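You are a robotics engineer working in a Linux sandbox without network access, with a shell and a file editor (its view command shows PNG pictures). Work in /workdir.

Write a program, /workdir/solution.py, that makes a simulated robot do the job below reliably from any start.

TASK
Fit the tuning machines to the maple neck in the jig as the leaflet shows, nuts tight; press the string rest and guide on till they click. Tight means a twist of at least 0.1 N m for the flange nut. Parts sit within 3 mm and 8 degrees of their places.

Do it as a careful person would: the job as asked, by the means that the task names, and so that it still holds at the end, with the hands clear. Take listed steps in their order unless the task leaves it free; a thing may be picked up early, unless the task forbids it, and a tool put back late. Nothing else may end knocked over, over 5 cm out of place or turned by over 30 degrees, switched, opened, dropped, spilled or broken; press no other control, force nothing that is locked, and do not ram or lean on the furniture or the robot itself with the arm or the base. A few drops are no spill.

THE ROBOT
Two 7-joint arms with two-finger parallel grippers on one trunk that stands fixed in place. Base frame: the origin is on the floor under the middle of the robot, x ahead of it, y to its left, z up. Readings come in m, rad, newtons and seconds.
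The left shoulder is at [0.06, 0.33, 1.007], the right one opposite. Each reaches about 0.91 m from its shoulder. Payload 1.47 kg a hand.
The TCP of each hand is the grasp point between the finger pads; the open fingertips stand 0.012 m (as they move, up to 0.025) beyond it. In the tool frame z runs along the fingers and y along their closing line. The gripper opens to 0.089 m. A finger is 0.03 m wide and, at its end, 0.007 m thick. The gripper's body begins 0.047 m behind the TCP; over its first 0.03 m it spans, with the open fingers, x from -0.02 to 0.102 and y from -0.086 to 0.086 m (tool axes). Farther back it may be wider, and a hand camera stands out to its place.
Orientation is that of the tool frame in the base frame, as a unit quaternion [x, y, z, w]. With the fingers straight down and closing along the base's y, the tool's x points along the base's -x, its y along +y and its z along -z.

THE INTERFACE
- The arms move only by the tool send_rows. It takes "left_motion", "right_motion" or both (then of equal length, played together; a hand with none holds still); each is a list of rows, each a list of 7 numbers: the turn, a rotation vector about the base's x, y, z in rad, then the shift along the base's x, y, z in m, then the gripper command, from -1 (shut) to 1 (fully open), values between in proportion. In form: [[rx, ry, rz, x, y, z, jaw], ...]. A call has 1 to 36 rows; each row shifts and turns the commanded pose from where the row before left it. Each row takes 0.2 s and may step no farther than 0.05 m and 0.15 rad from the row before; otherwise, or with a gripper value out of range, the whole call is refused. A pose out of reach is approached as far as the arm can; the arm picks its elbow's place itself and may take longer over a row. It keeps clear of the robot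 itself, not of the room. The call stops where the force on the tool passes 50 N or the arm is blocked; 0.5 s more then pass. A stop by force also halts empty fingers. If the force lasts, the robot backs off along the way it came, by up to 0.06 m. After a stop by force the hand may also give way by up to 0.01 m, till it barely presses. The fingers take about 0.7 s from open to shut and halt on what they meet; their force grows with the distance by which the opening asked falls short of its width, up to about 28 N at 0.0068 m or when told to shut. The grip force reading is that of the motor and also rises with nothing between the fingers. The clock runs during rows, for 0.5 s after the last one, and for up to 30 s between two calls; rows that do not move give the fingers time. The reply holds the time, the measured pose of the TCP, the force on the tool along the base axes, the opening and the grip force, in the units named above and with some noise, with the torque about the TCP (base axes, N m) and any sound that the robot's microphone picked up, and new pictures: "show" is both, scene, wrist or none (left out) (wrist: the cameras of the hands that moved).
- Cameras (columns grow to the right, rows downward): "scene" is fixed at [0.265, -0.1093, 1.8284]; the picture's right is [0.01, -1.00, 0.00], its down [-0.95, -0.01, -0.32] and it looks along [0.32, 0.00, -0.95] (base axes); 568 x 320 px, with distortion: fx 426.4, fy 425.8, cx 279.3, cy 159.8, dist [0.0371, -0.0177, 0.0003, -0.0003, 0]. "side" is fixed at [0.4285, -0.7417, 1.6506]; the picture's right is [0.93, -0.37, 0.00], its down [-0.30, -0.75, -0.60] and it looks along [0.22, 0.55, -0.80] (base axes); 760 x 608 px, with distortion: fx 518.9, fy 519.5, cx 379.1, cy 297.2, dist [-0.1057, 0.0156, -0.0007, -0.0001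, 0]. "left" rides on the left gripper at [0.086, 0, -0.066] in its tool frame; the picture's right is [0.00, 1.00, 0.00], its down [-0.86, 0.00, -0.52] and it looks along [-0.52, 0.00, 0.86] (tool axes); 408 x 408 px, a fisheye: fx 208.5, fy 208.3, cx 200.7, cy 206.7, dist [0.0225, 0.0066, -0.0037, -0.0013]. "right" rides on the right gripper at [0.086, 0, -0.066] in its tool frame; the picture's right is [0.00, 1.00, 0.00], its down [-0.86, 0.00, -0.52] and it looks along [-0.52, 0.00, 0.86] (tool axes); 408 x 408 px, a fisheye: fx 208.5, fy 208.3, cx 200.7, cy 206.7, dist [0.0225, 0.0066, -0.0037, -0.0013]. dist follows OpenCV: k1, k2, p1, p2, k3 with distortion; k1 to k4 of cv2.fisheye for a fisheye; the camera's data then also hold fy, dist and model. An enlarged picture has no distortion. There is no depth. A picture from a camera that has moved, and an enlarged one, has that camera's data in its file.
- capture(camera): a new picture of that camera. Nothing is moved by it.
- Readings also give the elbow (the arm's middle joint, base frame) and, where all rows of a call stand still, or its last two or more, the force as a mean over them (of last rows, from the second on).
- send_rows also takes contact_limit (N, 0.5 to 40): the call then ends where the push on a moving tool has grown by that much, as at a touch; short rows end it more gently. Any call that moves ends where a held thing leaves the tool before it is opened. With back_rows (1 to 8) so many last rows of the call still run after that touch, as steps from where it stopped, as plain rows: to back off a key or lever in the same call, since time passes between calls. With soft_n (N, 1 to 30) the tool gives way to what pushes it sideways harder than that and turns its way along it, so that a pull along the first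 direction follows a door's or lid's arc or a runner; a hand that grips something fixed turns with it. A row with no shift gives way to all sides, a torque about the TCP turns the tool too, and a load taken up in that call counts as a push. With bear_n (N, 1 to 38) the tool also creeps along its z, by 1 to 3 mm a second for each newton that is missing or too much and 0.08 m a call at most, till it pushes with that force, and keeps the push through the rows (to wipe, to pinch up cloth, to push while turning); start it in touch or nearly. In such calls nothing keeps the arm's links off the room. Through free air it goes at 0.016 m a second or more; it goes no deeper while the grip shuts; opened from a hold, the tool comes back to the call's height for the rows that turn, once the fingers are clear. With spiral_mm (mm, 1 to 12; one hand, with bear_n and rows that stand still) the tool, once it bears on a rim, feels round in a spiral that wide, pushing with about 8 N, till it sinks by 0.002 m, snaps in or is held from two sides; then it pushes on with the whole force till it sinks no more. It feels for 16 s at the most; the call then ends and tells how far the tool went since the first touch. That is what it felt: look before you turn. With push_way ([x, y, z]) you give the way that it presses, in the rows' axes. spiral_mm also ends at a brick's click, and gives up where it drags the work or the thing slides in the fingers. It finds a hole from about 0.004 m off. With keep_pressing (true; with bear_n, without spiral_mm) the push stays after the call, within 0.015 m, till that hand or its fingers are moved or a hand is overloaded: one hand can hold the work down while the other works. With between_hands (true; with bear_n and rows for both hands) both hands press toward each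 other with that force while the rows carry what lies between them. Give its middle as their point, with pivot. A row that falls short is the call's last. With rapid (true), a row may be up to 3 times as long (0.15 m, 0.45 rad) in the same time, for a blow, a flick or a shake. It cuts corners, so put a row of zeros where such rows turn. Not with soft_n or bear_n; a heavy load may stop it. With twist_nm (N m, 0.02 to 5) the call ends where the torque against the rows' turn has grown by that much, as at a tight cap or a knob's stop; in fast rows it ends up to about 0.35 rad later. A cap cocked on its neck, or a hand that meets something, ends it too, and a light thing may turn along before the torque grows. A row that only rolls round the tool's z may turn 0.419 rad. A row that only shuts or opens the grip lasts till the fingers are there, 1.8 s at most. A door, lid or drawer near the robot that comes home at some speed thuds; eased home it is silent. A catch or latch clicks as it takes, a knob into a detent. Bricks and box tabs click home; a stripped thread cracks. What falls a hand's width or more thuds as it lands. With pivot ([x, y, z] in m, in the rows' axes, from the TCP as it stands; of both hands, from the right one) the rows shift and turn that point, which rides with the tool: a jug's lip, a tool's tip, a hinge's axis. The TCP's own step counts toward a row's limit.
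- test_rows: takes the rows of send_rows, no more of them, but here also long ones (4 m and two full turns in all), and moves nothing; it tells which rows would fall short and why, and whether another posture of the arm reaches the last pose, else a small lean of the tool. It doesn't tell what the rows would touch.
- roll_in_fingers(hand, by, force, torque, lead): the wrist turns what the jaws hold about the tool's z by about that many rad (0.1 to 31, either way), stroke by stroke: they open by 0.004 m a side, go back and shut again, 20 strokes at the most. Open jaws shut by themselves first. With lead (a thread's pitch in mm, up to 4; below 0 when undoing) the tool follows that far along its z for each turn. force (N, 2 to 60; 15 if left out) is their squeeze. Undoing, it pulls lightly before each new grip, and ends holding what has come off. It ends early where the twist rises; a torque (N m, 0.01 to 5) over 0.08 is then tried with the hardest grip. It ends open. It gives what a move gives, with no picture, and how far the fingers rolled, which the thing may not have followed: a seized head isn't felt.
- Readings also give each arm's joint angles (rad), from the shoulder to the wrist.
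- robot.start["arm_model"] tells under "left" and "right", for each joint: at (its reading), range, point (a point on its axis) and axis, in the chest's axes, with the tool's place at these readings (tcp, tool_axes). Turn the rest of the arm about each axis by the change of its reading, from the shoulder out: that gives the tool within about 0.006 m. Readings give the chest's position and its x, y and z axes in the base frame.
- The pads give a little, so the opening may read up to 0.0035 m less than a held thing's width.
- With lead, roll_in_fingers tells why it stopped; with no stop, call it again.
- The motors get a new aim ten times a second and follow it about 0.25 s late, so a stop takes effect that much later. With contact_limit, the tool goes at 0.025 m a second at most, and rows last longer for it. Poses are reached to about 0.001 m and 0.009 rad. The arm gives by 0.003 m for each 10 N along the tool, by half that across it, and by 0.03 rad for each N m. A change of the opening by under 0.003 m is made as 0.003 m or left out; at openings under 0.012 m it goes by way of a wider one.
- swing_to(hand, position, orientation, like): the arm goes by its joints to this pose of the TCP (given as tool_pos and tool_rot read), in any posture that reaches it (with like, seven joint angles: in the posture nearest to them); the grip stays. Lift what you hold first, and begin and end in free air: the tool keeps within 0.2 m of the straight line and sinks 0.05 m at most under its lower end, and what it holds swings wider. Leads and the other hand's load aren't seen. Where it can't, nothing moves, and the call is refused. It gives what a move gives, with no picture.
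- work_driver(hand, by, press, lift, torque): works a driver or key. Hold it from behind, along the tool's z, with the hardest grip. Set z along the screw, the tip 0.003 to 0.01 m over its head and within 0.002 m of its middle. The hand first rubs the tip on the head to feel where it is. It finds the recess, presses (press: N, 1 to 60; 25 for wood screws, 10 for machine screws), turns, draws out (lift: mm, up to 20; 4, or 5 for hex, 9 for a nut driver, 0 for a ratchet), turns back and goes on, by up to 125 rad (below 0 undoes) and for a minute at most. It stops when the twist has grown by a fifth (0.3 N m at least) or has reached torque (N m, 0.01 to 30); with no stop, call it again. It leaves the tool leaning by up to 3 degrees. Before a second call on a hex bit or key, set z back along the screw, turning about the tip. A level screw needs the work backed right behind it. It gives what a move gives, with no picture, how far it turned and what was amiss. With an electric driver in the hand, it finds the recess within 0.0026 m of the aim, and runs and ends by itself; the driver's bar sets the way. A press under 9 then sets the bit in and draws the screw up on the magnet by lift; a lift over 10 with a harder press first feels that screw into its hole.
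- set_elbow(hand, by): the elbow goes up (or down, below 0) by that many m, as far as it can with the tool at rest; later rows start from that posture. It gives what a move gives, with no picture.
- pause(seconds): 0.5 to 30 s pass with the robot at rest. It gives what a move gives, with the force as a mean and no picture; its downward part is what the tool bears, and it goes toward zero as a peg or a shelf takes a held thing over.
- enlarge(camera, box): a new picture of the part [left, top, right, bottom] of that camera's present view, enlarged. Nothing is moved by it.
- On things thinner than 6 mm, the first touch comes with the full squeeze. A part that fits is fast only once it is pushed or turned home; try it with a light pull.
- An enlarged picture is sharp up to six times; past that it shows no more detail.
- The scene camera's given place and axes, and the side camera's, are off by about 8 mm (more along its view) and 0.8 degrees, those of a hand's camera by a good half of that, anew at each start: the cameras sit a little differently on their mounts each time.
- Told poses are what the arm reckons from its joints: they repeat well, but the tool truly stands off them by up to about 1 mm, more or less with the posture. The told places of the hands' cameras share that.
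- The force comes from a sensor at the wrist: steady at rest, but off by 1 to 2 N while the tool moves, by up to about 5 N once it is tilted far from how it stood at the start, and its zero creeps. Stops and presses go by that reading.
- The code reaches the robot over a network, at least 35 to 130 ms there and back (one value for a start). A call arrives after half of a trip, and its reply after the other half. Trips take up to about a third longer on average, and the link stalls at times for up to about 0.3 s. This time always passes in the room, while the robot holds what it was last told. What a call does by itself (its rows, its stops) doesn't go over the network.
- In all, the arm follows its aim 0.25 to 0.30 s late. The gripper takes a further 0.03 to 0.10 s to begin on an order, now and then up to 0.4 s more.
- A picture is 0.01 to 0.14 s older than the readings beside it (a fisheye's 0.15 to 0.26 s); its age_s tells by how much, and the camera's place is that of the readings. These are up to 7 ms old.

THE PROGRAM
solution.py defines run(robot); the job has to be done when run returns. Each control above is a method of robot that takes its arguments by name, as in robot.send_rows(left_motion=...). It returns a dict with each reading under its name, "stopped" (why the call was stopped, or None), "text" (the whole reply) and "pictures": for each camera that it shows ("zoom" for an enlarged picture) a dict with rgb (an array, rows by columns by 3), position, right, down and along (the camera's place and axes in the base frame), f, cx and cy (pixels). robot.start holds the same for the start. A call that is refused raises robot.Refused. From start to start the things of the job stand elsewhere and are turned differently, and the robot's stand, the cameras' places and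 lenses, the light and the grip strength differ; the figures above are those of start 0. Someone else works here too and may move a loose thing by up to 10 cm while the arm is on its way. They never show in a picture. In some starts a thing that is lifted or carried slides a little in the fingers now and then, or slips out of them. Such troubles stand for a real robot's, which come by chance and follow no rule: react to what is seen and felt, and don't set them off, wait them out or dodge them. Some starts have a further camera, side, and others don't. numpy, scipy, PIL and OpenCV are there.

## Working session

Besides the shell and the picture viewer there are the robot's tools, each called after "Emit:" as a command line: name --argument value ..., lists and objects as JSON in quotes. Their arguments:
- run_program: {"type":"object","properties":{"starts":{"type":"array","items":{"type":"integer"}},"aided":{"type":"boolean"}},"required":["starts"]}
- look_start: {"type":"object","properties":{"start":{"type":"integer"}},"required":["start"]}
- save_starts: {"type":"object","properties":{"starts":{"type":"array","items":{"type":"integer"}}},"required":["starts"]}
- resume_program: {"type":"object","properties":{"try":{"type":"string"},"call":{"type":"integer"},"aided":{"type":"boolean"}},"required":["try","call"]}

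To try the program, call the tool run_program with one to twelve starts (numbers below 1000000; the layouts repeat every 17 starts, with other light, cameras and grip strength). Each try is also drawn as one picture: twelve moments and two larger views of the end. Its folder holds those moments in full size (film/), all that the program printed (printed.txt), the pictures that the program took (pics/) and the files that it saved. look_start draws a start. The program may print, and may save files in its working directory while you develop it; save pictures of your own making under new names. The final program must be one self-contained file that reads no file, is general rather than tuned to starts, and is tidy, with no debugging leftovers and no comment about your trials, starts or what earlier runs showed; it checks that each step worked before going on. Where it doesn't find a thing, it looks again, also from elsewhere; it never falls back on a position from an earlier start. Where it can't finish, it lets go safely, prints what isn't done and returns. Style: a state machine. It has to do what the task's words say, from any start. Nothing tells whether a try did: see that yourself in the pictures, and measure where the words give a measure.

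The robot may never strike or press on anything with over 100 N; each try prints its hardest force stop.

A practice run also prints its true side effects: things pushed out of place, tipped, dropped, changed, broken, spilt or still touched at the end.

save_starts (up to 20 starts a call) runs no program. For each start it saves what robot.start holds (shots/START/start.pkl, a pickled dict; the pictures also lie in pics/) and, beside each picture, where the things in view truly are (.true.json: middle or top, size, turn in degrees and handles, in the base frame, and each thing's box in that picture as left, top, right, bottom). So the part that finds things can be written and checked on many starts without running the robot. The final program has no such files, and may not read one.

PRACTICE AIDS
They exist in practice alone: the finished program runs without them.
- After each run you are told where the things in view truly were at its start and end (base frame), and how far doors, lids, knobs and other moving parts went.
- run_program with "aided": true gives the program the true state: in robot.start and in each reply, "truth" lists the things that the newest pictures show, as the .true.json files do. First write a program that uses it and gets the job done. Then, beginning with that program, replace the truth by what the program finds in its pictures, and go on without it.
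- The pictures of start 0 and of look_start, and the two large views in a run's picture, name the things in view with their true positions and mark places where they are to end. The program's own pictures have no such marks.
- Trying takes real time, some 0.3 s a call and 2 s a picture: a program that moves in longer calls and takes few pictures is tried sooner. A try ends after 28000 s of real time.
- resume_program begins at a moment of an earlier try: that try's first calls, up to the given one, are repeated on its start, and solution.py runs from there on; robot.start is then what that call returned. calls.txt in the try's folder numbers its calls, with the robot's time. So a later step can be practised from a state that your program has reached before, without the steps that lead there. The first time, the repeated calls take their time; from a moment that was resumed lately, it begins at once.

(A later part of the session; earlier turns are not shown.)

```bash
cd /workdir; sed -n 331,600p src/50_job.py; cat src/dbg.py; cat drop.py; cat /tmp/x.py; cat nuts.sh ev.py
```

```text
            show(view, (NUT, seen))
            if merit > 0.5:
                nut.pose = seen
                return True
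        return False

    def tighten_nut(self):
        index, nut = self.loose_nuts[0]
        post = self.post(index)
        spanner = Spanner(self.hand_for(upright(post.p) @ NUTS.hold(0)), nut, post.p[2])
        spanner.arm.grip(NUTS.opening)
        if not self.see_nut(spanner, post):
            self.bare_posts.append(self.loose_nuts.pop(0)[0])
            self.fitted.remove(nut)
            return self.take_nut
        spanner.tighten()
        self.loose_nuts.pop(0)
        if self.loose_nuts:
            return self.tighten_nut
        self.reference = self.overview()
        return self.take_rest

    # ---- the string rest

    def take_rest(self):
        part = self.pick_out(RESTS)
        if part.kind is RESTS:
            return self.adjust_rest if self.fetch(self.right, part, RESTS.holds((0, 180), pitches=[0])) else self.take_rest
        yaws = (90, 270) if self.rest_top is None else [90 if part.pose.R[:, 1] @ self.rest_top > 0 else 270]
        return self.pass_rest if self.fetch(self.left, part, FLAT_RESTS.holds(yaws, pitches=[0])) else self.take_rest

    def meet(self, hold):
        """Brings the left hand to where the hands meet; returns the pose that the rest, counted upright, has there."""
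        bar = Pose(self.board(vec(-55, 140, 70)), turn('x', 45))
        tool = bar @ FLAT_IN_UPRIGHT @ hold
        (self.carry if self.left.held else self.travel)(self.left, tool)
        self.left.settle(tool)
        return bar.shifted(self.left.pose.p - tool.p)

    def hand_over(self, bar, giver, taker, kind, hold):
        """The right hand goes in to the rest, which changes hands, and comes out again."""
        right = self.right
        grip = right.held[1] if right.held else hold
        right.go(bar @ grip.raised(0.06))
        try:
            right.go(bar @ grip.raised(0.015), step=0.015)
            if right.touch(bar @ grip):
                raise Trouble('the fingers do not get round the string rest')
            right.send([], hold=3)
            miss = (bar.inverse()(right.pose.p) - grip.p) * [1, 0, 1]
            width = taker.grip(0.0)
            log('hand over', width * 1e3, miss * 1e3)
            if abs(width - kind.width) > 1.5 * MM:
                taker.grip(kind.opening)
                raise Trouble('the string rest is not between the fingers')
            giver.release()
            taker.held = kind, hold.shifted(miss) if taker is right else hold
        finally:
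            right.go(bar @ grip.raised(0.06), step=0.015)

    def pass_rest(self):
        """The left hand tips the lying rest half way up, and the right hand takes it from there by its faces."""
        self.face(self.left, FLAT_RESTS.hold(90))
        self.right.grip(RESTS.opening)
        self.hand_over(self.meet(self.left.held[1]), self.left, self.right, RESTS, RESTS.hold(180).raised(-4 * MM))
        return self.adjust_rest

    @staticmethod
    def face(arm, like):
        """Counts the held rest, which looks the same when turned end for end, that way round which is like that hold."""
        kind, hold = arm.held
        if angle_between(hold.R, like.R) > 90.0:
            arm.held = kind, upright(vec(), 180) @ hold

    def adjust_rest(self):
        """Stands the rest on the fretboard and takes it anew, level and at the height that the slot needs."""
        arm, place = self.use(self.right), self.neck @ FRETBOARD_PLACE
        self.face(arm, RESTS.hold(180))
        self.descend(arm, (place @ arm.held[1]).raised(14 * MM))
        arm.touch(arm.aim.raised(-18 * MM), slow=18 * MM)
        log('stood', (arm.pose.p - (place @ arm.held[1]).p) * 1e3, 'width', arm.opening * 1e3)
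        arm.grip(13 * MM)
        arm.held, tool = None, place @ RESTS.hold(180)
        arm.go(tool)
        log('regrip', (arm.pose.p - tool.p) * 1e3)
        if abs(arm.grip(0.0) - RESTS.width) > 1.5 * MM:
            raise Trouble('the string rest is not between the fingers')
        arm.held = RESTS, RESTS.hold(180).raised(arm.pose.p[2] - tool.p[2])
        return self.seat_rest

    def seat_rest(self):
        arm, slot = self.right, self.neck @ SLOT_PLACE
        view = self.present(arm, slot, 16 * MM, 36 * MM)
        seen, merit = locate(view, SLOT, [slot], 2 * MM, SLIDING)
        log('slot', merit, slot.inverse() @ seen)
        show(view, (SLOT, seen))
        slot, arm.clicked = seen if merit > 0.5 else slot, False
        if not self.find_slot(arm, slot):
            return self.adjust_rest
        if not arm.press((10, 18, 26) if self.rest_turns < 2 else (18, 26, 32, 38)):
            arm.rise(0.04)
            return self.turn_rest
        arm.release()
        self.rest_fitted = True
        self.fitted.append(Part(RESTS, slot))
        arm.rise(0.04)
        return self.take_guide

    @staticmethod
    def find_slot(arm, slot):
        """Pecks across the fretboard's end till the held rest sinks in; tells False if it has slid in the fingers."""
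        def over(across, height):
            return slot @ Pose([0.0, across, height]) @ arm.held[1]

        arm.go(over(-9 * MM, 11 * MM))
        arm.touch(over(-9 * MM, 0.0), slow=12 * MM)
        fretboard, across = arm.pose.p[2] - over(0.0, 0.0).p[2], 0.0
        log('fretboard', fretboard * 1e3)
        if abs(fretboard - 5 * MM) > 1.6 * MM:
            arm.rise(6 * MM)
            return False
        for _ in range(8):
            start = over(across, fretboard + 2.5 * MM)
            arm.rise(start.p[2] - arm.pose.p[2])
            arm.settle(start)
            arm.touch(arm.aim.raised(-11 * MM), slow=12 * MM)
            _, across, height = (arm.pose.p - over(0.0, fretboard).p) @ slot.R
            log('peck', height * 1e3, across * 1e3, arm.read('force'))
            if height < -3 * MM or arm.clicked:
                return True
            across += 0.6 * MM if height > -MM else -0.6 * MM
        raise Trouble('the string rest does not go into its slot')

    def turn_rest(self):
        """The rest does not click this way up: the left hand lays it down, to take it the other way round."""
        hold = FLAT_RESTS.hold(90)
        self.carry(self.right, Pose(self.jig(vec(-110, -180, 70)), pointing(180)))
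        self.left.grip(FLAT_RESTS.opening)
        self.hand_over(self.meet(hold), self.right, self.left, FLAT_RESTS, hold)
        place = self.put_down(self.left, self.places_for(self.left, FLAT_RESTS.holds([270], pitches=[0])))
        self.rest_top, self.rest_turns = -place.R[:, 1], self.rest_turns + 1
        return self.take_rest

    # ---- the string guide

    def take_guide(self):
        places = [upright((self.neck @ PIN_PLACE).p, yaw) for yaw in ANY_YAW]
        holds = GUIDES.holds(ANY_YAW, offsets=(-7, 7))
        return self.set_guide if self.fetch(self.left, self.pick_out(GUIDES), holds, places) else self.take_guide

    def set_guide(self):
        arm = self.left
        goal = self.aim_at(arm, PIN, (self.neck @ PIN_PLACE).p, 18 * MM, 22 * MM)
        arm.settle(goal.raised(9 * MM), 0.3 * MM)
        arm.clicked = False
        if not arm.feel_in(goal, 4 * MM):
            raise Trouble('the string guide does not go over its pin')
        self.fitted.append(Part(GUIDES, goal @ arm.held[1].inverse()))
        arm.release()
        self.guide_fitted = arm.clicked
        arm.rise(0.03)
        return self.withdraw if self.guide_fitted else self.press_guide

    def press_guide(self):
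        top = fingertips(self.fitted[-1].pose(vec(z=11.4)), self.neck.yaw + 180)
        arm = self.hand_for(top)
        arm.grip(0.0)
        self.travel(arm, top.raised(0.012))
        arm.settle(top.raised(6 * MM))
        arm.clicked = False
        if not arm.touch(top.raised(-3 * MM)):
            self.fitted.pop()
            arm.rise(0.04)
            return self.take_guide
        log('touch', (arm.pose.p - top.p) * 1e3)
        if not arm.press((10, 18, 26, 32, 38)):
            arm.rise(8 * MM)
            arm.touch(top.raised(-20 * MM), 40.0, 30 * MM)
        arm.rise(0.04)
        if not arm.clicked:
            raise Trouble('the string guide does not click')
        self.guide_fitted = True
        return self.withdraw

    def withdraw(self):
        self.park(self.right)
        self.park(self.left)
        return None

    # ---- troubles

    def recover(self):
        """Draws the hands clear and puts down what they hold."""
        for arm in self.right, self.left:
            if not arm.held and arm.jaw < -0.99:
                arm.grip(arm.opening + 9 * MM)
            if self.jig and arm.pose.p[2] < self.jig.p[2] + 0.085:
                arm.rise(0.03)
        if self.right.held and self.right.held[0] is NECKS:
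            self.put_neck_back()
        for arm in self.right, self.left:
            if arm.held:
                self.put_down(arm)
        return self.resume

    def retry(self, state):
        """The state with which to go on after a trouble in that one."""
        return {self.calibrate_left: self.find_work, self.calibrate_right: self.find_work, self.find_jig: self.find_work,
                self.seat_tuner: self.check_nests, self.take_neck: self.check_nests, self.lower_neck: self.check_nests,
                self.centre_heel: self.check_neck, self.set_nut: self.take_nut, self.pass_rest: self.take_rest,
                self.adjust_rest: self.take_rest, self.seat_rest: self.take_rest,
                self.turn_rest: self.take_rest, self.set_guide: self.take_guide,
                self.recover: self.resume}.get(state, state)

    def remaining(self):
        """What is still to be done, and how often."""
        return {'tuner in its nest': len(self.empty_nests), 'neck on the posts': int(not self.neck_fitted),
                'nut on its post': len(self.bare_posts), 'nut tight': len(self.bare_posts) + len(self.loose_nuts),
                'string rest clicked in': int(not self.rest_fitted),
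                'string guide clicked on': int(not self.guide_fitted)}

    def run(self, state):
        """Steps from state to state till the job is done, or till it has not got on for too long."""
        least, patience = np.inf, PATIENCE
        while state and patience:
            try:
                log('STATE', state.__name__)
                state = state()
            except self.troubles as trouble:
                log('TROUBLE', trouble)
                print(f'{state.__name__}: {trouble}')
                state, self.resume = self.recover, self.retry(state)
            left = sum(self.remaining().values())
            least, patience = min(least, left), PATIENCE if left < least else patience - 1
        for step in (self.recover, self.withdraw) if state and self.jig else ():
            with contextlib.suppress(*self.troubles):
                step()
        undone = ', '.join(f'{what} ({count})' for what, count in self.remaining().items() if count)
        print(f'Not done: {undone}' if undone else 'Done')


def run(robot):
    job = Job(robot)
    job.run(job.find_work)
# ---- development aids (not part of the final program)
import pickle, time
from PIL import Image
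np.set_printoptions(precision=4, suppress=True, linewidth=170)
Pose.__repr__ = lambda s: '<%s yaw %.1f tilt %.1f>' % ((s.p * 1e3).round(1).tolist(), wrap(s.yaw), s.tilt)
_N = [0]
_view_init = View.__init__
def _vi(s, data, tcp, mount, opening):
    _view_init(s, data, tcp, mount, opening)
    if not globals().get('OFFLINE'):
        _N[0] += 1; s.n = _N[0]
        pickle.dump(({k: v for k, v in data.items() if k != 'rgb'}, tcp, mount.p, mount.R, opening), open('v%03d.pkl' % s.n, 'wb'))
        Image.fromarray(data['rgb']).save('v%03d.jpg' % s.n, quality=97, subsampling=0)
View.__init__ = _vi
def load(run, n, start='*'):
    import glob
    f = glob.glob('/workdir/runs/%03d_start%s/v%03d.pkl' % (run, start, n))[0]
    data, tcp, p, R, o = pickle.load(open(f, 'rb')); data['rgb'] = np.array(Image.open(f[:-4] + '.jpg'))
    v = View(data, tcp, Pose(p, R), o); v.n = n
    return v
def overlay(view, *fits, sc=1.5):
    im = cv2.resize((np.clip(view.rgb / 255., 0, 1) ** 0.7 * 255).astype(np.uint8), None, fx=sc, fy=sc, interpolation=cv2.INTER_CUBIC)
    for shape, pose in fits:
        for u in view.project(view.edges(shape, pose)[1]):
            cv2.circle(im, tuple(((u + .5) * sc * 16 - 8).astype(int).tolist()), 14, (255, 0, 255), -1, cv2.LINE_AA, 4)
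    return im
def show(view, *fits):
    Image.fromarray(overlay(view, *fits)).save('o%03d.jpg' % view.n, quality=90)
def rep(a, t=''):
    r = a.reading
    extra = [l for l in r['text'].split('\n') if not l.startswith(('left', 'right', 'chest', 'clock'))]
    print(t, 't%.0f' % r['clock'], a.pose.__repr__().split(' tilt')[0], 'F', a.read('force').tolist(), 'T', a.read('wrist_torque').tolist(), 'w %.1f' % (a.opening * 1e3), a.read('gripper_force'), '|'.join(extra)[:TEXT], flush=True)
TEXT = 60
def resumed(robot):
    if 'left' not in robot.start['pictures'] or 'right' not in robot.start['pictures']:
        robot.start['pictures'] = {k: robot.capture(camera=k)['pictures'][k] for k in ('left', 'right')}

_CLOCK = [0.0]
_CALLS = [0]
def log(*a):
    line = ' '.join(map(str, ['%4.0f c%d v%d' % (_CLOCK[0], _CALLS[0], _N[0]), *[('%.2f' % x if isinstance(x, (float, np.floating)) else x.round(1).tolist() if isinstance(x, np.ndarray) else x) for x in a]]))
    if globals().get('OFFLINE'): print(line); return
    open('log.txt', 'a').write(line + '\n')
    if a[0] in ('ELBOW',): print(line[:90], flush=True)
class _Robot:
    def __init__(s, r): s._r = r; s.start = r.start; s.Refused = r.Refused
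    def __getattr__(s, name):
        def call(**k):
            r = getattr(s._r, name)(**k); _CALLS[0] += 1; _CLOCK[0] = r.get('clock', _CLOCK[0])
            if r.get('left_elbow', [0, 0])[1] > 0.41 and _CALLS[0] > 8: log('ELBOW', r['left_elbow'])
            if r.get('heard'): log('heard', r['heard'])
            if r.get('stopped') and not any(x in k for x in ('contact_limit', 'twist_nm', 'spiral_mm')): log('stopped', r['stopped'])
            elif r.get('stopped') and ' 50' in r['stopped']: log('stopped', r['stopped'])
            if 'truth' in r and r.get('pictures'): open('truth.txt', 'a').write('%d %s\n' % (_CALLS[0], [(t['name'][:6], t['centre'], t['yaw'], t['tilt']) for t in r['truth'] if 'yaw' in t and 'centre' in t and 'tilt' in t]))
            return r
        return call
_STATE = {}
_job_init = Job.__init__
_KINDS = [TUNERS, NUTS, RESTS, FLAT_RESTS, GUIDES, NECKS, CROSSWISE_RESTS]
def _dump(job):
    def conv(v):
        if isinstance(v, Pose): return ('P', v.p, v.R)
        if isinstance(v, Kind): return ('K', _KINDS.index(v))
        if isinstance(v, Part): return ("T", conv(v.kind), conv(v.pose), id(v), v.stray)
        if isinstance(v, View): return ('W', v.n)
        if isinstance(v, (list, tuple)): return ('L', [conv(x) for x in v])
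        if callable(v): return ('M', v.__name__)
        return ('V', v)
    return {**{k: conv(v) for k, v in vars(job).items() if not isinstance(v, Arm) and k != 'troubles'},
            **{(a.side, k): conv(getattr(a, k)) for a in (job.left, job.right) for k in ('mount', 'aim', 'jaw', 'held')}}
def _restore(job, d, views={}):
    parts = {}
    def back(v):
        if v[0] == 'P': return Pose(v[1], v[2])
        if v[0] == 'K': return _KINDS[v[1]]
        if v[0] == 'T': return parts.setdefault(v[3], Part(back(v[1]), back(v[2]), 1.0, len(v) > 4 and v[4]))
        if v[0] == 'L': return [back(x) for x in v[1]]
        if v[0] == 'M': return getattr(job, v[1])
        if v[0] == 'W':
            import io
            (data, tcp, p, R, o), jpg = pickle.loads(views[v[1]][0]), views[v[1]][1]
            data['rgb'] = np.array(Image.open(io.BytesIO(jpg)))
            return View(data, tcp, Pose(p, R), o)
        return v[1]
    for k, v in d.items():
        setattr(getattr(job, k[0]), k[1], back(v)) if isinstance(k, tuple) else setattr(job, k, back(v))
_log = log
def log(*a):
    if a[0] == 'STATE' and _STATE.get('job'): pickle.dump((a[1], _dump(_STATE['job'])), open('s%04d.pkl' % _CALLS[0], 'wb'))
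    _log(*a)
RESUME = None
def run(robot):
    robot = _Robot(robot)
    if RESUME:
        import base64
        resumed(robot)
    job = _STATE['job'] = Job(robot)
    if RESUME:
        name, d, views = pickle.loads(base64.b64decode(RESUME[1])); _restore(job, d, views); _CALLS[0] += RESUME[0]
        job.run(getattr(job, name))
    else:
        job.run(job.find_work)

# ---- development only: deliberate drops, and an early end
DROP = {'tuner': 0.0, 'nut': 0.0, 'string rest': 0.0, 'string guide': 0.0}
MOST = {'tuner': 0, 'nut': 0, 'string rest': 0, 'string guide': 0}
TIGHTEN, END_AT, LIMIT, HIGH = 6, None, 9999, 0.0
_R = {}
_take = Bench.take
def take(self, arm, part, hold):
    _take(self, arm, part, hold)
    rng = _R.setdefault('rng', np.random.default_rng(int(self.jig.p[0] * 1e7) % 100003))
    name = part.kind.name
    _R['armed'] = MOST[name] > 0 and not part.stray and rng.random() < DROP[name]
Bench.take = take
_follow = Arm.follow
def follow(self, poses, guarded=()):
    every = list(poses) + list(guarded)
    if not (self.held and _R.get('armed') and len(every) > 6 and norm(every[-1].p - self.aim.p) > 0.06):
        return _follow(self, poses, guarded)
    if self.held[0] is FLAT_RESTS and _R['rng'].random() < 0.5:
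        return _follow(self, poses, guarded)
    _R['armed'] = False
    MOST[self.held[0].name] -= 1
    far = np.array([norm((p.p - every[0].p)[:2]) for p in every])
    k = max(2, int(np.argmax(far >= _R['rng'].uniform(0.3, 1.0) * far.max())) + 1)
    slow = k > len(poses) + 1
    if _R['rng'].random() < HIGH:
        every, slow = [p.raised(min(0.03, 0.01 * i)) for i, p in enumerate(every)], False
    if slow:
        self.send(every[:k - 1], hold=2); every = self.path(self.aim, every[k - 1], 0.005) + self.path(every[k - 1], every[min(k, len(every) - 1)], 0.005); k = int(_R['rng'].integers(1, len(every) + 1))
    if k > 30:
        self.send(every[:k - 20]); every, k = every[k - 20:], 20
    path = [self.aim] + every[:k + 2]
    kind, self.held = self.held[0], None
    wide = 2 * (kind.width + 0.008) / FULL_OPENING - 1
    rows = [[*rotvec(b.R @ a.R.T).tolist(), *(b.p - a.p).tolist(), -1.0 if i < k - 1 else wide] for i, (a, b) in enumerate(zip(path, path[1:]))]
    self.call('send_rows', **{f'{self.side}_motion': rows + [[0, 0, 0, 0, 0, 0, wide]] * 2})
    self.aim, self.jaw = self.pose, wide
    log('DROPPED', kind.name, 'slow' * slow, _STATE['job'].board.inverse() @ path[min(k, len(path) - 1)])
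    raise Trouble(f'dropped the {kind.name}')
Arm.follow = follow
_tighten = Job.tighten_nut
def tighten_nut(self):
    if len(self.loose_nuts) <= 6 - TIGHTEN:
        self.loose_nuts, self.reference = [], self.overview()
        return self.take_rest
    return _tighten(self)
Job.tighten_nut = tighten_nut
class _End(Exception): pass
_log2, _run = log, run
def log(*a):
    _log2(*a)
    if a[0] == 'STATE' and (a[1] == END_AT or _CLOCK[0] > LIMIT): raise _End(a[1])
def run(robot):
    try: _run(robot)
    except _End as e: print('ended at', e, round(_CLOCK[0]))
END_AT, LIMIT, HIGH, TIGHTEN = None, 1900, 0.3, 1
DROP['nut'], MOST['nut'] = 0.6, 3
DROP['string guide'], MOST['string guide'] = 0.8, 1
DROP['string rest'], MOST['string rest'] = 0.6, 1
#!/bin/bash
# nuts.sh folder lines: recovery events from the first nut on
c=$(grep -m1 "STATE ${3:-take_nut}" runs/$1/log.txt | awk '{print substr($2,2)}')
python3 ev.py $1 $c | grep -v -E "take nut width 1[34]|dropped the|spiral|held nut 0.[6-9]" | sed -E 's/ c[0-9]+//; s/\.0\b//g; s/, /,/g' | cut -c1-${W:-150} | head -${2:-30}
import sys, ast, re
# ev.py folder [from] [to]: recovery events beside the truth of strays
f = '/workdir/runs/' + sys.argv[1]; lo = int(sys.argv[2]) if len(sys.argv) > 2 else 0; hi = int(sys.argv[3]) if len(sys.argv) > 3 else 99999
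truth = {}
try:
    for l in open(f + '/truth.txt'):
        n, r = l.split(' ', 1); truth[int(n)] = ast.literal_eval(r)
except FileNotFoundError: pass
board = next((t[1] for r in truth.values() for t in r if t[0] == 'neck k'), None)
def b(c): return [round((c[0] - board[0]) * 1e3), round((c[1] - board[1]) * 1e3), round((c[2] - .759) * 1e3)]
for l in open(f + '/log.txt'):
    c = int(l.split()[1][1:])
    if not lo <= c <= hi or re.search(r'STATE|  trial|carry|spot|survey|  lie|  seated|nests|weight|inspect.*0\.[5-9]. <|fetch|ELBOW|held .* 0\.[4-9]|post or|down \[', l): continue
    l = l.rstrip()[:150]
    if 'look down' in l and c in truth:
        m = ast.literal_eval(re.search(r'<(\[.*?\])', l).group(1))
        near = [(b(t[1]), t[2], t[3]) for t in truth[c] if t[0][:3] in ('tun', 'fla', 'bon', 'str') and sum((u - v) ** 2 for u, v in zip(b(t[1])[:2], m)) < 35 ** 2]
        l += ' || ' + str(near)
    print(l)
```

```bash
cd /workdir; for s in 123 130; do echo == $s; grep -n -B6 -A2 "stopped" runs/041_start$s/log.txt | grep -v "trial" | cut -c1-230 | head -40; done; echo; for s in 123 130 132; do echo == $s; grep -B3 ELBOW runs/041_start$s/log.txt | grep -v "  trial" | cut -c1-190 | head -24; done
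```

```text
== 123
1-   0 c0 v0 STATE find_work
2-  16 c7 v3 STATE calibrate_left
3-  49 c23 v9 calibrated left [3.2, 0.7, -8.6] miss 0.10 n 6 <[387.2, 9.9, 785.1] yaw -0.1 tilt 0.0> error 8.60
4-  49 c23 v9 STATE calibrate_right
5:  90 c41 v15 stopped stopped in row 20 (right hand): the force on the tool passed its limit at 50 N (the readings are from after the stop); the commanded pose is now the measured one
6-  92 c42 v15 calibrated right [-3.3, -2.6, 3.9] miss 0.10 n 6 <[386.5, 9.6, 784.6] yaw -0.0 tilt 0.0> error -3.85
7-  92 c42 v15 STATE find_jig
== 130
1028-1538 c789 v272 look down nut 0.73 <[144.5, 425.4, -9.1] yaw -10.7 tilt 0.6> gap -0.14
1029:1548 c792 v272 stopped stopped in row 10 (left hand): the force on the tool passed its limit at 50 N (the readings are from after the stop); the commanded pose is now the measured one
1030-1548 c792 v272 blocked [0.1, -0.7, 11.3] [-1.3, -0.1, 0.7]
1031-1548 c792 v272 TROUBLE something is in the way of the left hand

== 123
 991 c480 v148 weight 0.20
 991 c480 v148 rescue hold <[-2.8, 6.0, -19.3] yaw 120.9 tilt 2.0> pitch 68 tilt 113.01
 991 c480 v148 carry 26 40.39 [21.0, 23.0, 23.0, 21.0, 16.0, 18.0, 18.0, 8.0, 19.0, 17.0, 16.0, 17.0, 18.0]
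1006 c482 v148 ELBOW [0.2949, 0.4671, 1.1279]
1010 c483 v148 ELBOW [0.3041, 0.4669, 1.1099]
1010 c483 v148 put down nut <[80.0, 245.0, 9.6] yaw -66.8 tilt 113.0> [-0.8, 0.3, 0.7]
1012 c484 v148 ELBOW [0.3029, 0.467, 1.1099]
1014 c485 v148 ELBOW [0.278, 0.4611, 1.162]
== 130
1482 c758 v259 look down nut 0.21 <[151.5, 438.3, -2.9] yaw 59.4 tilt 55.2> gap -1.19
1496 c764 v261 ELBOW [0.2978, 0.4162, 1.1639]
--
1496 c765 v262 look down nut 0.16 <[205.7, 468.8, 5.7] yaw -86.5 tilt 90.7> gap 5.87
1500 c766 v262 ELBOW [0.2978, 0.4162, 1.1639]
--
1685 c877 v309 look down nut 0.11 <[218.7, 477.7, 1.7] yaw -152.0 tilt 171.9> gap 1.63
1693 c881 v310 ELBOW [0.3159, 0.4168, 1.1321]
--
1743 c907 v320 STATE take_nut
1748 c914 v324 survey [0, 1, 0, 1, 2]
1759 c920 v327 hunt [(87, [132.0, 472.0, -10.0]), (57, [221.0, 472.0, -10.0]), (56, [174.0, 471.0, -10.0]), (12, [134.0, 541.0, -10.0]), (66, [134.0, 473.0, -10.0]), (48, [258.0, 489.0, -10.
1768 c924 v328 ELBOW [0.2939, 0.4339, 1.1589]
--
1891 c998 v360 look down nut 0.10 <[201.9, 475.7, 4.6] yaw -165.0 tilt 167.8> gap 4.05
1900 c1002 v361 ELBOW [0.311, 0.44, 1.1229]
--
1934 c1024 v371 look down nut 0.75 <[144.6, 425.3, -8.7] yaw -10.6 tilt 0.4> gap 0.27
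1942 c1026 v371 ELBOW [0.3071, 0.4211, 1.1461]
1945 c1027 v371 ELBOW [0.3098, 0.4211, 1.1399]
== 132
1011 c500 v150 weight 0.40
1011 c500 v150 rescue hold <[7.0, -1.9, -19.1] yaw -15.0 tilt 0.6> pitch 68 tilt 111.39
1011 c500 v150 carry 24 38.24 [21.0, 23.0, 23.0, 21.0, 19.0, 19.0, 19.0, 18.0, 17.0, 16.0, 17.0, 18.0]
1020 c502 v150 ELBOW [0.2912, 0.5019, 1.0838]
1024 c503 v150 ELBOW [0.2948, 0.5037, 1.0609]
1024 c503 v150 put down nut <[20.0, 265.0, 10.2] yaw 136.4 tilt 111.4> [-1.1, -3.3, -0.1]
1026 c504 v150 ELBOW [0.2948, 0.5037, 1.0609]
1027 c505 v150 ELBOW [0.3, 0.4941, 1.072]
1027 c505 v150 stopped stopped in row 2 (left hand): the arm was blocked (forearm on something outside); the commanded pose is now the measured one
1027 c505 v150 TROUBLE the left arm was stopped on its way
1027 c505 v150 STATE recover
1029 c506 v150 ELBOW [0.29, 0.4931, 1.1029]
1029 c506 v150 STATE take_nut
1031 c507 v150 ELBOW [0.2359, 0.4669, 1.2039]
--
1031 c507 v150 TROUBLE the left arm was stopped on its way
1031 c507 v150 STATE recover
1031 c507 v150 STATE take_nut
1032 c508 v150 ELBOW [0.2059, 0.4331, 1.2451]
```

```bash
cd /workdir; ls runs/041_start123 | grep -v -E "^(v|o|s)[0-9]+"; sed -n 38,44p runs/041_start123/calls.txt | cut -c1-400; echo; sed -n 790,795p runs/041_start130/calls.txt | cut -c1-400; grep -h "passed its limit" runs/0[34]*/log.txt | wc -l;  grep -c "passed its limit" runs/0[34]*/log.txt | grep -v ":0"
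```

```text
calls.txt
film
film.png
log.txt
pics
printed.txt
solution.py
truth.txt
38 76.9 s enlarge
39 78.9 s send_rows
40 85.2 s send_rows
41 89.7 s send_rows
42 92.0 s send_rows
43 94.8 s send_rows
44 96.2 s swing_to

790 1543.2 s send_rows
791 1545.6 s send_rows
792 1548.1 s send_rows
793 1550.1 s send_rows
794 1552.9 s send_rows
795 1553.9 s swing_to
22
runs/033_start51/log.txt:6
runs/033_start56/log.txt:6
runs/033_start57/log.txt:6
runs/038_start101/log.txt:1
runs/039_start87/log.txt:1
runs/041_start123/log.txt:1
runs/041_start130/log.txt:1
```

```bash
cd /workdir; grep -h -B2 -A1 "passed its limit" runs/03*/log.txt | cut -c1-170 | head -70
```

```text
 163 c80 v29 held tuner 0.44 <[-0.1, 0.1, 0.0] yaw 0.3 tilt 0.0> width 8.70
 163 c81 v30 nests 0.89 <[-0.1, 0.9, 0.0] yaw 0.1 tilt 0.0>
 164 c82 v30 stopped stopped in row 3 (left hand): the force on the tool passed its limit at 56 N (the readings are from after the stop); the commanded pose is now the me
 164 c82 v30 TROUBLE the left arm was stopped on its way: stopped in row 3 (left hand): the force on the tool passed its limit at 56 N (the readings are from after the st
 173 c85 v30 put down tuner <[40.0, 225.0, 0.0] yaw -89.8 tilt 0.0> [0.4, -0.9, 0.1]
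--
 205 c103 v36 held tuner 0.47 <[-0.1, 0.1, 0.0] yaw -0.1 tilt 0.0> width 8.70
 205 c104 v37 nests 0.86 <[0.2, 0.9, 0.0] yaw 0.1 tilt 0.0>
 206 c105 v37 stopped stopped in row 3 (left hand): the force on the tool passed its limit at 58 N (the readings are from after the stop); the commanded pose is now the m
 206 c105 v37 TROUBLE the left arm was stopped on its way: stopped in row 3 (left hand): the force on the tool passed its limit at 58 N (the readings are from after the s
 214 c108 v37 put down tuner <[40.0, 225.0, 0.0] yaw -74.8 tilt 0.0> [0.2, 0.5, 0.1]
--
 243 c125 v43 held tuner 0.48 <[0.1, 0.0, 0.0] yaw 0.6 tilt 0.0> width 8.70
 243 c126 v44 nests 0.89 <[0.3, 0.8, 0.0] yaw 0.0 tilt 0.0>
 245 c127 v44 stopped stopped in row 3 (left hand): the force on the tool passed its limit at 58 N (the readings are from after the stop); the commanded pose is now the m
 245 c127 v44 TROUBLE the left arm was stopped on its way: stopped in row 3 (left hand): the force on the tool passed its limit at 58 N (the readings are from after the s
 254 c130 v44 put down tuner <[80.0, 325.0, 0.0] yaw -74.8 tilt 0.0> [-0.2, 0.1, 0.1]
--
 166 c91 v29 held tuner 0.48 <[-0.1, -1.0, 0.0] yaw 0.1 tilt 0.0> width 8.70
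 166 c92 v30 nests 0.72 <[-0.0, 0.6, 0.0] yaw 0.2 tilt 0.0>
 167 c93 v30 stopped stopped in row 2 (left hand): the force on the tool passed its limit at 70 N (the readings are from after the stop); the commanded pose is now the me
 167 c93 v30 TROUBLE the left arm was stopped on its way: stopped in row 2 (left hand): the force on the tool passed its limit at 70 N (the readings are from after the st
 175 c96 v30 put down tuner <[80.0, 245.0, 0.0] yaw -90.2 tilt 0.0> [-0.2, -0.5, -1.5]
--
 202 c113 v36 held tuner 0.48 <[-0.1, -0.5, 0.0] yaw -0.8 tilt 0.0> width 8.70
 202 c114 v37 nests 0.64 <[0.1, 0.5, 0.0] yaw 0.1 tilt 0.0>
 203 c115 v37 stopped stopped in row 2 (left hand): the force on the tool passed its limit at 69 N (the readings are from after the stop); the commanded pose is now the m
 203 c115 v37 TROUBLE the left arm was stopped on its way: stopped in row 2 (left hand): the force on the tool passed its limit at 69 N (the readings are from after the s
 212 c118 v37 put down tuner <[80.0, 245.0, 0.0] yaw -75.2 tilt 0.0> [0.5, 0.4, -0.8]
--
 240 c135 v43 held tuner 0.51 <[-0.6, -0.9, 0.0] yaw 0.0 tilt 0.0> width 8.70
 240 c136 v44 nests 0.62 <[0.1, 0.1, 0.0] yaw 0.3 tilt 0.0>
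 241 c137 v44 stopped stopped in row 2 (left hand): the force on the tool passed its limit at 68 N (the readings are from after the stop); the commanded pose is now the m
 241 c137 v44 TROUBLE the left arm was stopped on its way: stopped in row 2 (left hand): the force on the tool passed its limit at 68 N (the readings are from after the s
 251 c141 v44 put down tuner <[20.0, 405.0, 0.0] yaw -45.2 tilt 0.0> [-0.0, -0.4, -0.9]
--
 298 c152 v53 held tuner 0.56 <[0.5, -0.3, 0.0] yaw -0.2 tilt 0.0> width 8.70
 298 c153 v54 nests 0.64 <[-0.8, 0.5, 0.0] yaw 0.1 tilt 0.0>
 300 c154 v54 stopped stopped in row 2 (left hand): the force on the tool passed its limit at 56 N (the readings are from after the stop); the commanded pose is now the m
 300 c154 v54 TROUBLE the left arm was stopped on its way: stopped in row 2 (left hand): the force on the tool passed its limit at 56 N (the readings are from after the s
 310 c157 v54 put down tuner <[100.0, 245.0, 0.0] yaw -165.0 tilt 0.0> [0.4, 0.3, -0.5]
--
 341 c174 v60 held tuner 0.63 <[1.9, 0.3, 0.0] yaw 2.8 tilt 0.0> width 8.70
 341 c175 v61 nests 0.69 <[-0.9, 0.3, 0.0] yaw 0.1 tilt 0.0>
 342 c176 v61 stopped stopped in row 2 (left hand): the force on the tool passed its limit at 64 N (the readings are from after the stop); the commanded pose is now the m
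 342 c176 v61 TROUBLE the left arm was stopped on its way: stopped in row 2 (left hand): the force on the tool passed its limit at 64 N (the readings are from after the s
 352 c179 v61 put down tuner <[100.0, 245.0, 0.0] yaw 165.0 tilt 0.0> [0.5, -0.1, -1.3]
--
 381 c196 v67 held tuner 0.52 <[1.6, 0.5, 0.0] yaw 1.9 tilt 0.0> width 8.70
 381 c197 v68 nests 0.62 <[-1.2, 0.4, 0.0] yaw 0.1 tilt 0.0>
 383 c198 v68 stopped stopped in row 3 (left hand): the force on the tool passed its limit at 54 N (the readings are from after the stop); the commanded pose is now the m
 383 c198 v68 TROUBLE the left arm was stopped on its way: stopped in row 3 (left hand): the force on the tool passed its limit at 54 N (the readings are from after the s
 393 c201 v68 put down tuner <[100.0, 245.0, 0.0] yaw 165.0 tilt 0.0> [0.4, -0.1, -1.3]
--
1554 c832 v281 look down string rest 0.66 <[114.8, 473.7, -9.0] yaw 0.0 tilt 0.0>
1554 c832 v281 fetch string rest effort inf least 0.00
1560 c834 v281 stopped stopped in row 15 (left hand): the force on the tool passed its limit at 50 N (the readings are from after the stop); the commanded pose is now the
1560 c834 v281 TROUBLE the left arm was stopped on its way
--
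 207 c106 v38 STATE seat_tuner
 207 c106 v38 carry 18 44.59 [29.0, 48.0, 41.0, 41.0, 25.0, 25.0, 14.0, 14.0, 14.0]
 211 c107 v38 stopped stopped in row 17 (left hand): the force on the tool passed its limit at 50 N (the readings are from after the stop); the commanded pose is now the 
 211 c107 v38 TROUBLE the tuner has slipped out of the fingers
```

```bash
cd /workdir; cat runs/0[012]*/printed.txt runs/03*/log.txt 2>/dev/null | grep -o -E "stopped in row [0-9]+ \((left|right) hand\): .{0,110}" | sed -E 's/row [0-9]+ \((left|right) hand\)//; s/[0-9.]+ N/X N/g' | sort | uniq -c | sort -rn | head; cat runs/0[012]*/printed.txt runs/0[34]*/log.txt 2>/dev/null | grep -o -E "its limit at [0-9]+ N" | sort | uniq -c | sort -k5 -n | tr '\n' ';'; grep -A8 "c106 v38 carry" runs/039_start87/log.txt | cut -c1-250; grep -B4 -A3 "passed its limit" runs/038_start101/log.txt | cut -c1-250
```

```text
     28 stopped in : it sank and bears again, or is held from two sides; the commanded pose is now the measured one
     22 stopped in : the force on the tool passed its limit at X N (the readings are from after the stop); the commanded pose is n
     18 stopped in : the held thing left the tool; the commanded pose is now the measured one
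     16 stopped in : the force on the tool changed by as much as was asked; the commanded pose now lies on the row's line, as far a
      6 stopped in : the force on the tool changed 
      5 stopped in : the arm was blocked; the commanded pose is now the measured one
      2 stopped in : the arm was blocked (forearm on something outside); the commanded pose is now the measured one
      1 stopped in : the torque grew by the amount asked; the commanded pose is now the measured one
      1 stopped in : the force on the tool passed its 
      6 its limit at 50 N;      2 its limit at 54 N;      4 its limit at 56 N;      4 its limit at 58 N;      2 its limit at 64 N;      2 its limit at 68 N;      2 its limit at 69 N;      2 its limit at 70 N; 207 c106 v38 carry 18 44.59 [29.0, 48.0, 41.0, 41.0, 25.0, 25.0, 14.0, 14.0, 14.0]
 211 c107 v38 stopped stopped in row 17 (left hand): the force on the tool passed its limit at 50 N (the readings are from after the stop); the commanded pose is now the measured one
 211 c107 v38 TROUBLE the tuner has slipped out of the fingers
 211 c107 v38 STATE recover
 214 c109 v38 STATE check_nests
 216 c111 v39 nests 0.92 <[0.0, -0.2, 0.0] yaw 0.0 tilt 0.0>
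 216 c111 v39   seated 0 0.71 <[-0.5, 0.0, 0.0] yaw -0.4 tilt 0.0>
 216 c111 v39 STATE take_tuner
 220 c117 v43 survey [5, 6, 0, 1, 0]
1554 c832 v281   lie 0 0 0.39 1.00 <[670.7, 480.7, 749.7] yaw 88.6 tilt 0.0>
1554 c832 v281   lie 0 0 0.66 1.00 <[681.1, 432.1, 749.7] yaw -0.2 tilt 0.0>
1554 c832 v281 look down string rest 0.66 <[114.8, 473.7, -9.0] yaw 0.0 tilt 0.0>
1554 c832 v281 fetch string rest effort inf least 0.00
1560 c834 v281 stopped stopped in row 15 (left hand): the force on the tool passed its limit at 50 N (the readings are from after the stop); the commanded pose is now the measured one
1560 c834 v281 TROUBLE the left arm was stopped on its way
1560 c834 v281 STATE recover
1562 c835 v281 STATE take_rest
```

```bash
cd /workdir; W=190 ./nuts.sh 041_start130 70; cat mont.py
```

```text
 630 v90 DROPPED nut slow <[14.4,178.7,90.7] yaw 150.2 tilt 180>
 652 v97 hunt [(126,[13,177,14]),(6,[148,287,-10]),(140,[13,178,14]),(13,[56,28,41]),(9,[77,-99,51
 663 v100 look down nut 0.54 <[12.6,179.9,15.5] yaw 61.2 tilt 0.7> gap -25.43 || [([13,180,19],-180,0)]
 676 v103 look down nut 0.69 <[12.6,179.9,15.6] yaw -179.1 tilt 0.7> gap -25.35 || [([13,180,19],-180,0)]
 690 v103 rescue hold <[5.6,-3.9,27.3] yaw -33.5 tilt 179.3> pitch 0 tilt 0.53
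 700 v103 put down nut <[0,225,0.1] yaw -167.4 tilt 0.7> [-0.6,-0.5,0.6]
 870 v126 blocked [-0.2,-1.1,2.5] [-1.1,-0.5,1.3]
 870 v126 TROUBLE something is in the way of the left hand
 902 v131 DROPPED nut slow <[43.8,181,83.6] yaw 152.2 tilt 180>
 938 v136 DROPPED nut slow <[29.6,126.1,95.4] yaw 139.3 tilt 180>
 957 v143 hunt [(9,[235,536,-10]),(4,[148,219,-10]),(3,[-104,361,-1])]
 964 v145 look down nut 0.28 <[230.8,569.4,-0.2] yaw -72.8 tilt 88.8> gap -0.08 || []
 976 v148 look down nut 0.22 <[143.1,208.1,-0.3] yaw -51.8 tilt 114.1> gap -4.62 || []
 991 v151 look down nut 0.05 <[-122.6,348.3,2.3] yaw 56.8 tilt 150.8> gap -8.47 || []
1007 v155 look down nut 0.69 <[144.1,427.2,-8.3] yaw -11.1 tilt 0.3> gap 0.64 || [([145,427,-5],169,0)]
1020 v155 blocked [1,-1.7,3] [-0.9,-0.2,0.9]
1020 v155 TROUBLE something is in the way of the left hand
1039 v162 hunt [(16,[55,-37,51]),(9,[142,215,-10]),(8,[77,-99,51]),(6,[148,262,-10]),(4,[78,6,51
1048 v165 look down nut 0.19 <[41.7,-9.3,58] yaw 32 tilt 167.1> gap -3.46 || []
1053 v166 look down nut 0.21 <[64.3,-68,78.8] yaw -16.8 tilt 87.9> gap 17.95 || []
1064 v169 look down nut 0.20 <[140.1,238.7,-5.6] yaw 123.9 tilt 26.8> gap -2.94 || []
1080 v172 look down nut 0.16 <[72.6,22,44.4] yaw 176.5 tilt 140.7> gap -10.67 || []
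1097 v175 look down nut 0.19 <[143.4,239.2,5.3] yaw 40.9 tilt 155.4> gap -0.87 || []
1111 v178 look down nut 0.20 <[143.2,245.2,-1.7] yaw 108.9 tilt 119.8> gap -7.94 || []
1124 v181 look down nut 0.69 <[143.9,427,-8.7] yaw 48.7 tilt 0.5> gap 0.21 || [([145,427,-5],169,0)]
1137 v181 drag <[143.9,427,-8.7] yaw 48.7 tilt 0.5> [-0.1,30,0] touch [-0.5,-0.1,0.3]
1140 v181 dragged [-0.6,29.7,0.2] [-0.4,-0.5,3.1]
1162 v188 hunt [(19,[141,427,-10]),(35,[36,-97,51]),(21,[74,-37,51]),(18,[40,12,51]),(14,[52,181,3
1167 v190 look down nut 0.13 <[41.4,-92.5,58.5] yaw 131.3 tilt 155.9> gap -3.76 || []
1174 v192 look down nut 0.23 <[66,-5.8,63.4] yaw -63.8 tilt 137.7> gap 0.63 || []
1186 v195 look down nut 0.10 <[50.8,26.6,49.7] yaw -156.3 tilt 69> gap 0.44 || []
1198 v198 look down nut 0.16 <[85.4,165,40.1] yaw -96 tilt 178.1> gap -9.29 || [([95,140,37],-90,0),([80,140,51],-30,0)]
1214 v201 look down nut 0.18 <[143,283.2,0.8] yaw 55.2 tilt 158.9> gap -5.23 || []
1230 v204 look down nut 0.18 <[44.8,-7.9,69.6] yaw 87 tilt 152.8> gap 6.80 || []
1244 v207 look down nut 0.20 <[141.7,213,0.5] yaw -10.8 tilt 130.1> gap -7.31 || []
1258 v210 look down nut 0.40 <[144.4,450.8,-2.4] yaw 89.4 tilt 171.2> gap -2.66 || [([145,449,-5],170,0)]
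1275 v211 blocked [1.2,-0.2,55.5] [-1,-1.8,3.2]
1275 v211 TROUBLE something is in the way of the left hand
1295 v218 hunt [(85,[129,473,-10]),(62,[218,471,-10]),(54,[172,469,-10]),(18,[141,427,-10]),(17,[132,
1307 v221 look down nut 0.23 <[144,449.7,-7.2] yaw 16.9 tilt 172.2> gap -7.28 || [([145,449,-5],170,0)]
1320 v224 look down nut 0.17 <[235.1,475.5,3.3] yaw -49.7 tilt 89.6> gap 3.38 || []
1332 v227 look down nut 0.28 <[144.3,449.8,-4] yaw 88.1 tilt 150.1> gap -9.06 || [([145,449,-5],170,0)]
1342 v229 look down nut 0.22 <[225.1,477.1,-1.6] yaw 132 tilt 171.4> gap -1.78 || []
1355 v232 look down nut 0.21 <[143.6,264.5,4.1] yaw 78.7 tilt 125.3> gap -1.82 || []
1372 v236 look down nut 0.48 <[144,449.6,-8.6] yaw -70.1 tilt 0.1> gap 0.44 || [([145,449,-5],170,0)]
1387 v239 look down nut 0.73 <[144,449.6,-8.3] yaw -130.4 tilt 0.3> gap 0.62 || [([145,449,-5],170,0)]
1403 v239 blocked [1.8,-0.8,59.6] [-1.1,-1.1,2.8]
1403 v239 TROUBLE something is in the way of the left hand
1422 v246 hunt [(140,[149,458,-10]),(60,[221,473,-10]),(34,[183,472,-10]),(19,[126,481,-10]),(15,[133,
1434 v249 look down nut 0.73 <[143.9,449.6,-8.6] yaw -129.8 tilt 0.1> gap 0.37 || [([145,449,-5],170,0)]
1447 v249 drag <[143.9,449.6,-8.6] yaw -129.8 tilt 0.1> [0.1,-30,0] touch [0.5,0.3,0.1]
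1450 v249 dragged [0.6,-30.4,0.3] [-1.8,0.8,4.9]
1470 v256 hunt [(84,[134,472,-10]),(61,[176,471,-10]),(61,[220,473,-10]),(33,[144,47,-10]),(20,[73,12
1482 v259 look down nut 0.21 <[151.5,438.3,-2.9] yaw 59.4 tilt 55.2> gap -1.19 || [([146,425,-5],169,0)]
1496 v262 look down nut 0.16 <[205.7,468.8,5.7] yaw -86.5 tilt 90.7> gap 5.87 || []
1506 v264 look down nut 0.25 <[112.4,60.3,23.9] yaw 85 tilt 164.1> gap -0.91 || [([95,60,37],-90,0),([80,60,51],-61,0)]
1519 v267 look down nut 0.10 <[188.3,475.5,1.4] yaw 136.5 tilt 119.7> gap -0.16 || []
1526 v269 look down nut 0.20 <[232.4,471.3,22] yaw -84.7 tilt 86.5> gap 22.20 || []
1538 v272 look down nut 0.73 <[144.5,425.4,-9.1] yaw -10.7 tilt 0.6> gap -0.14 || [([146,425,-5],169,0)]
1548 v272 stopped stopped in row 10 (left hand): the force on the tool passed its limit at 50 N (the readings are from after the stop); the comma
1548 v272 blocked [0.1,-0.7,11.3] [-1.3,-0.1,0.7]
1548 v272 TROUBLE something is in the way of the left hand
1568 v279 hunt [(75,[136,471,-10]),(56,[185,471,-10]),(49,[225,474,-10]),(12,[133,542,-10]),(63,[133,
1580 v282 look down nut 0.11 <[209,477.8,25.6] yaw 141.8 tilt 162.4> gap 24.47 || []
1593 v285 look down nut 0.15 <[127.2,449.9,7.9] yaw -22.7 tilt 145.9> gap -3.25 || [([146,425,-5],169,0)]
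1604 v288 look down nut 0.14 <[227.9,478.7,2.8] yaw 152.7 tilt 175.1> gap 3.09 || []
1611 v290 look down nut 0.18 <[231.5,470.9,15.9] yaw 179.7 tilt 86.3> gap 16.02 || []
1625 v294 look down nut 0.72 <[144.4,425.2,-8.5] yaw -10.7 tilt 0.2> gap 0.42 || [([146,425,-5],169,0)]
1637 v294 blocked [0.4,-0.2,10.3] [-1.2,-0.5,1]
1637 v294 TROUBLE something is in the way of the left hand
import sys
from PIL import Image
# mont.py out cols scale files...
out,cols,sc=sys.argv[1],int(sys.argv[2]),float(sys.argv[3]); ims=[Image.open(f).convert('RGB') for f in sys.argv[4:]]
ims=[i.resize((int(i.width*sc),int(i.height*sc)),Image.LANCZOS) for i in ims]
w=max(i.width for i in ims);h=max(i.height for i in ims)
W=Image.new('RGB',(w*cols,h*((len(ims)+cols-1)//cols)))
for k,i in enumerate(ims): W.paste(i,((k%cols)*w,(k//cols)*h))
W.save(out)
```

```bash
cd /workdir; r=runs/041_start130; python3 mont.py /tmp/m.jpg 3 1.0 $r/v137.jpg $r/v141.jpg $r/v142.jpg $r/v143.jpg $r/v216.jpg $r/v218.jpg; python3 - <<'E'
from PIL import Image
print(Image.open('/tmp/m.jpg').size)
im=Image.open('/tmp/m.jpg'); im.thumbnail((1500,1500)); im.save('/tmp/m.jpg')
E
ls $r/film; grep -E "^(3[0-9][0-9]|4[0-9][0-9]) " $r/truth.txt | tail -2 | cut -c1-900
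```

```text
(1224, 816)
00_0s.png
01_54s.png
02_103s.png
03_161s.png
04_276s.png
05_442s.png
06_687s.png
07_915s.png
08_1130s.png
09_1325s.png
10_1637s.png
11_1950s.png
496 [('tuning', [0.582, 0.05, 0.796], 90.0, 0), ('tuning', [0.582, -0.031, 0.796], 90.0, 0), ('tuning', [0.66, -0.03, 0.796], -90.0, 0), ('tuning', [0.582, 0.01, 0.796], 90.0, 0), ('tuning', [0.66, 0.05, 0.796], -90.0, 0), ('tuning', [0.659, 0.009, 0.796], -90.0, 0), ('maple ', [0.621, -0.223, 0.799], -90.0, 0), ('flange', [0.71, 0.337, 0.754], 169.0, 0), ('flange', [0.597, -0.031, 0.81], 120.0, 0), ('flange', [0.645, -0.03, 0.81], -61.0, 0), ('flange', [0.644, 0.009, 0.81], -30.0, 0), ('flange', [0.645, 0.05, 0.81], -30.0, 0), ('flange', [0.599, 0.034, 0.804], -133.0, 0), ('bone s', [0.453, 0.146, 0.762], 0.0, 90), ('string', [0.65, 0.128, 0.765], -120.0, 0), ('neck j', [0.62, -0.22, 0.776], -90.0, 0)]
498 [('tuning', [0.582, 0.05, 0.796], 90.0, 0), ('tuning', [0.582, -0.031, 0.796], 90.0, 0), ('tuning', [0.66, -0.03, 0.796], -90.0, 0), ('tuning', [0.582, 0.01, 0.796], 90.0, 0), ('tuning', [0.66, 0.05, 0.796], -90.0, 0), ('tuning', [0.659, 0.009, 0.796], -90.0, 0), ('maple ', [0.621, -0.223, 0.799], -90.0, 0), ('flange', [0.71, 0.337, 0.754], 169.0, 0), ('flange', [0.597, -0.031, 0.81], 120.0, 0), ('flange', [0.645, -0.03, 0.81], -61.0, 0), ('flange', [0.644, 0.009, 0.81], -30.0, 0), ('flange', [0.645, 0.05, 0.81], -30.0, 0), ('flange', [0.599, 0.034, 0.804], -133.0, 0), ('bone s', [0.453, 0.146, 0.762], 0.0, 90), ('string', [0.65, 0.128, 0.765], -120.0, 0), ('label ', [0.77, 0.27, 0.774], -90.0, 0)]
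```

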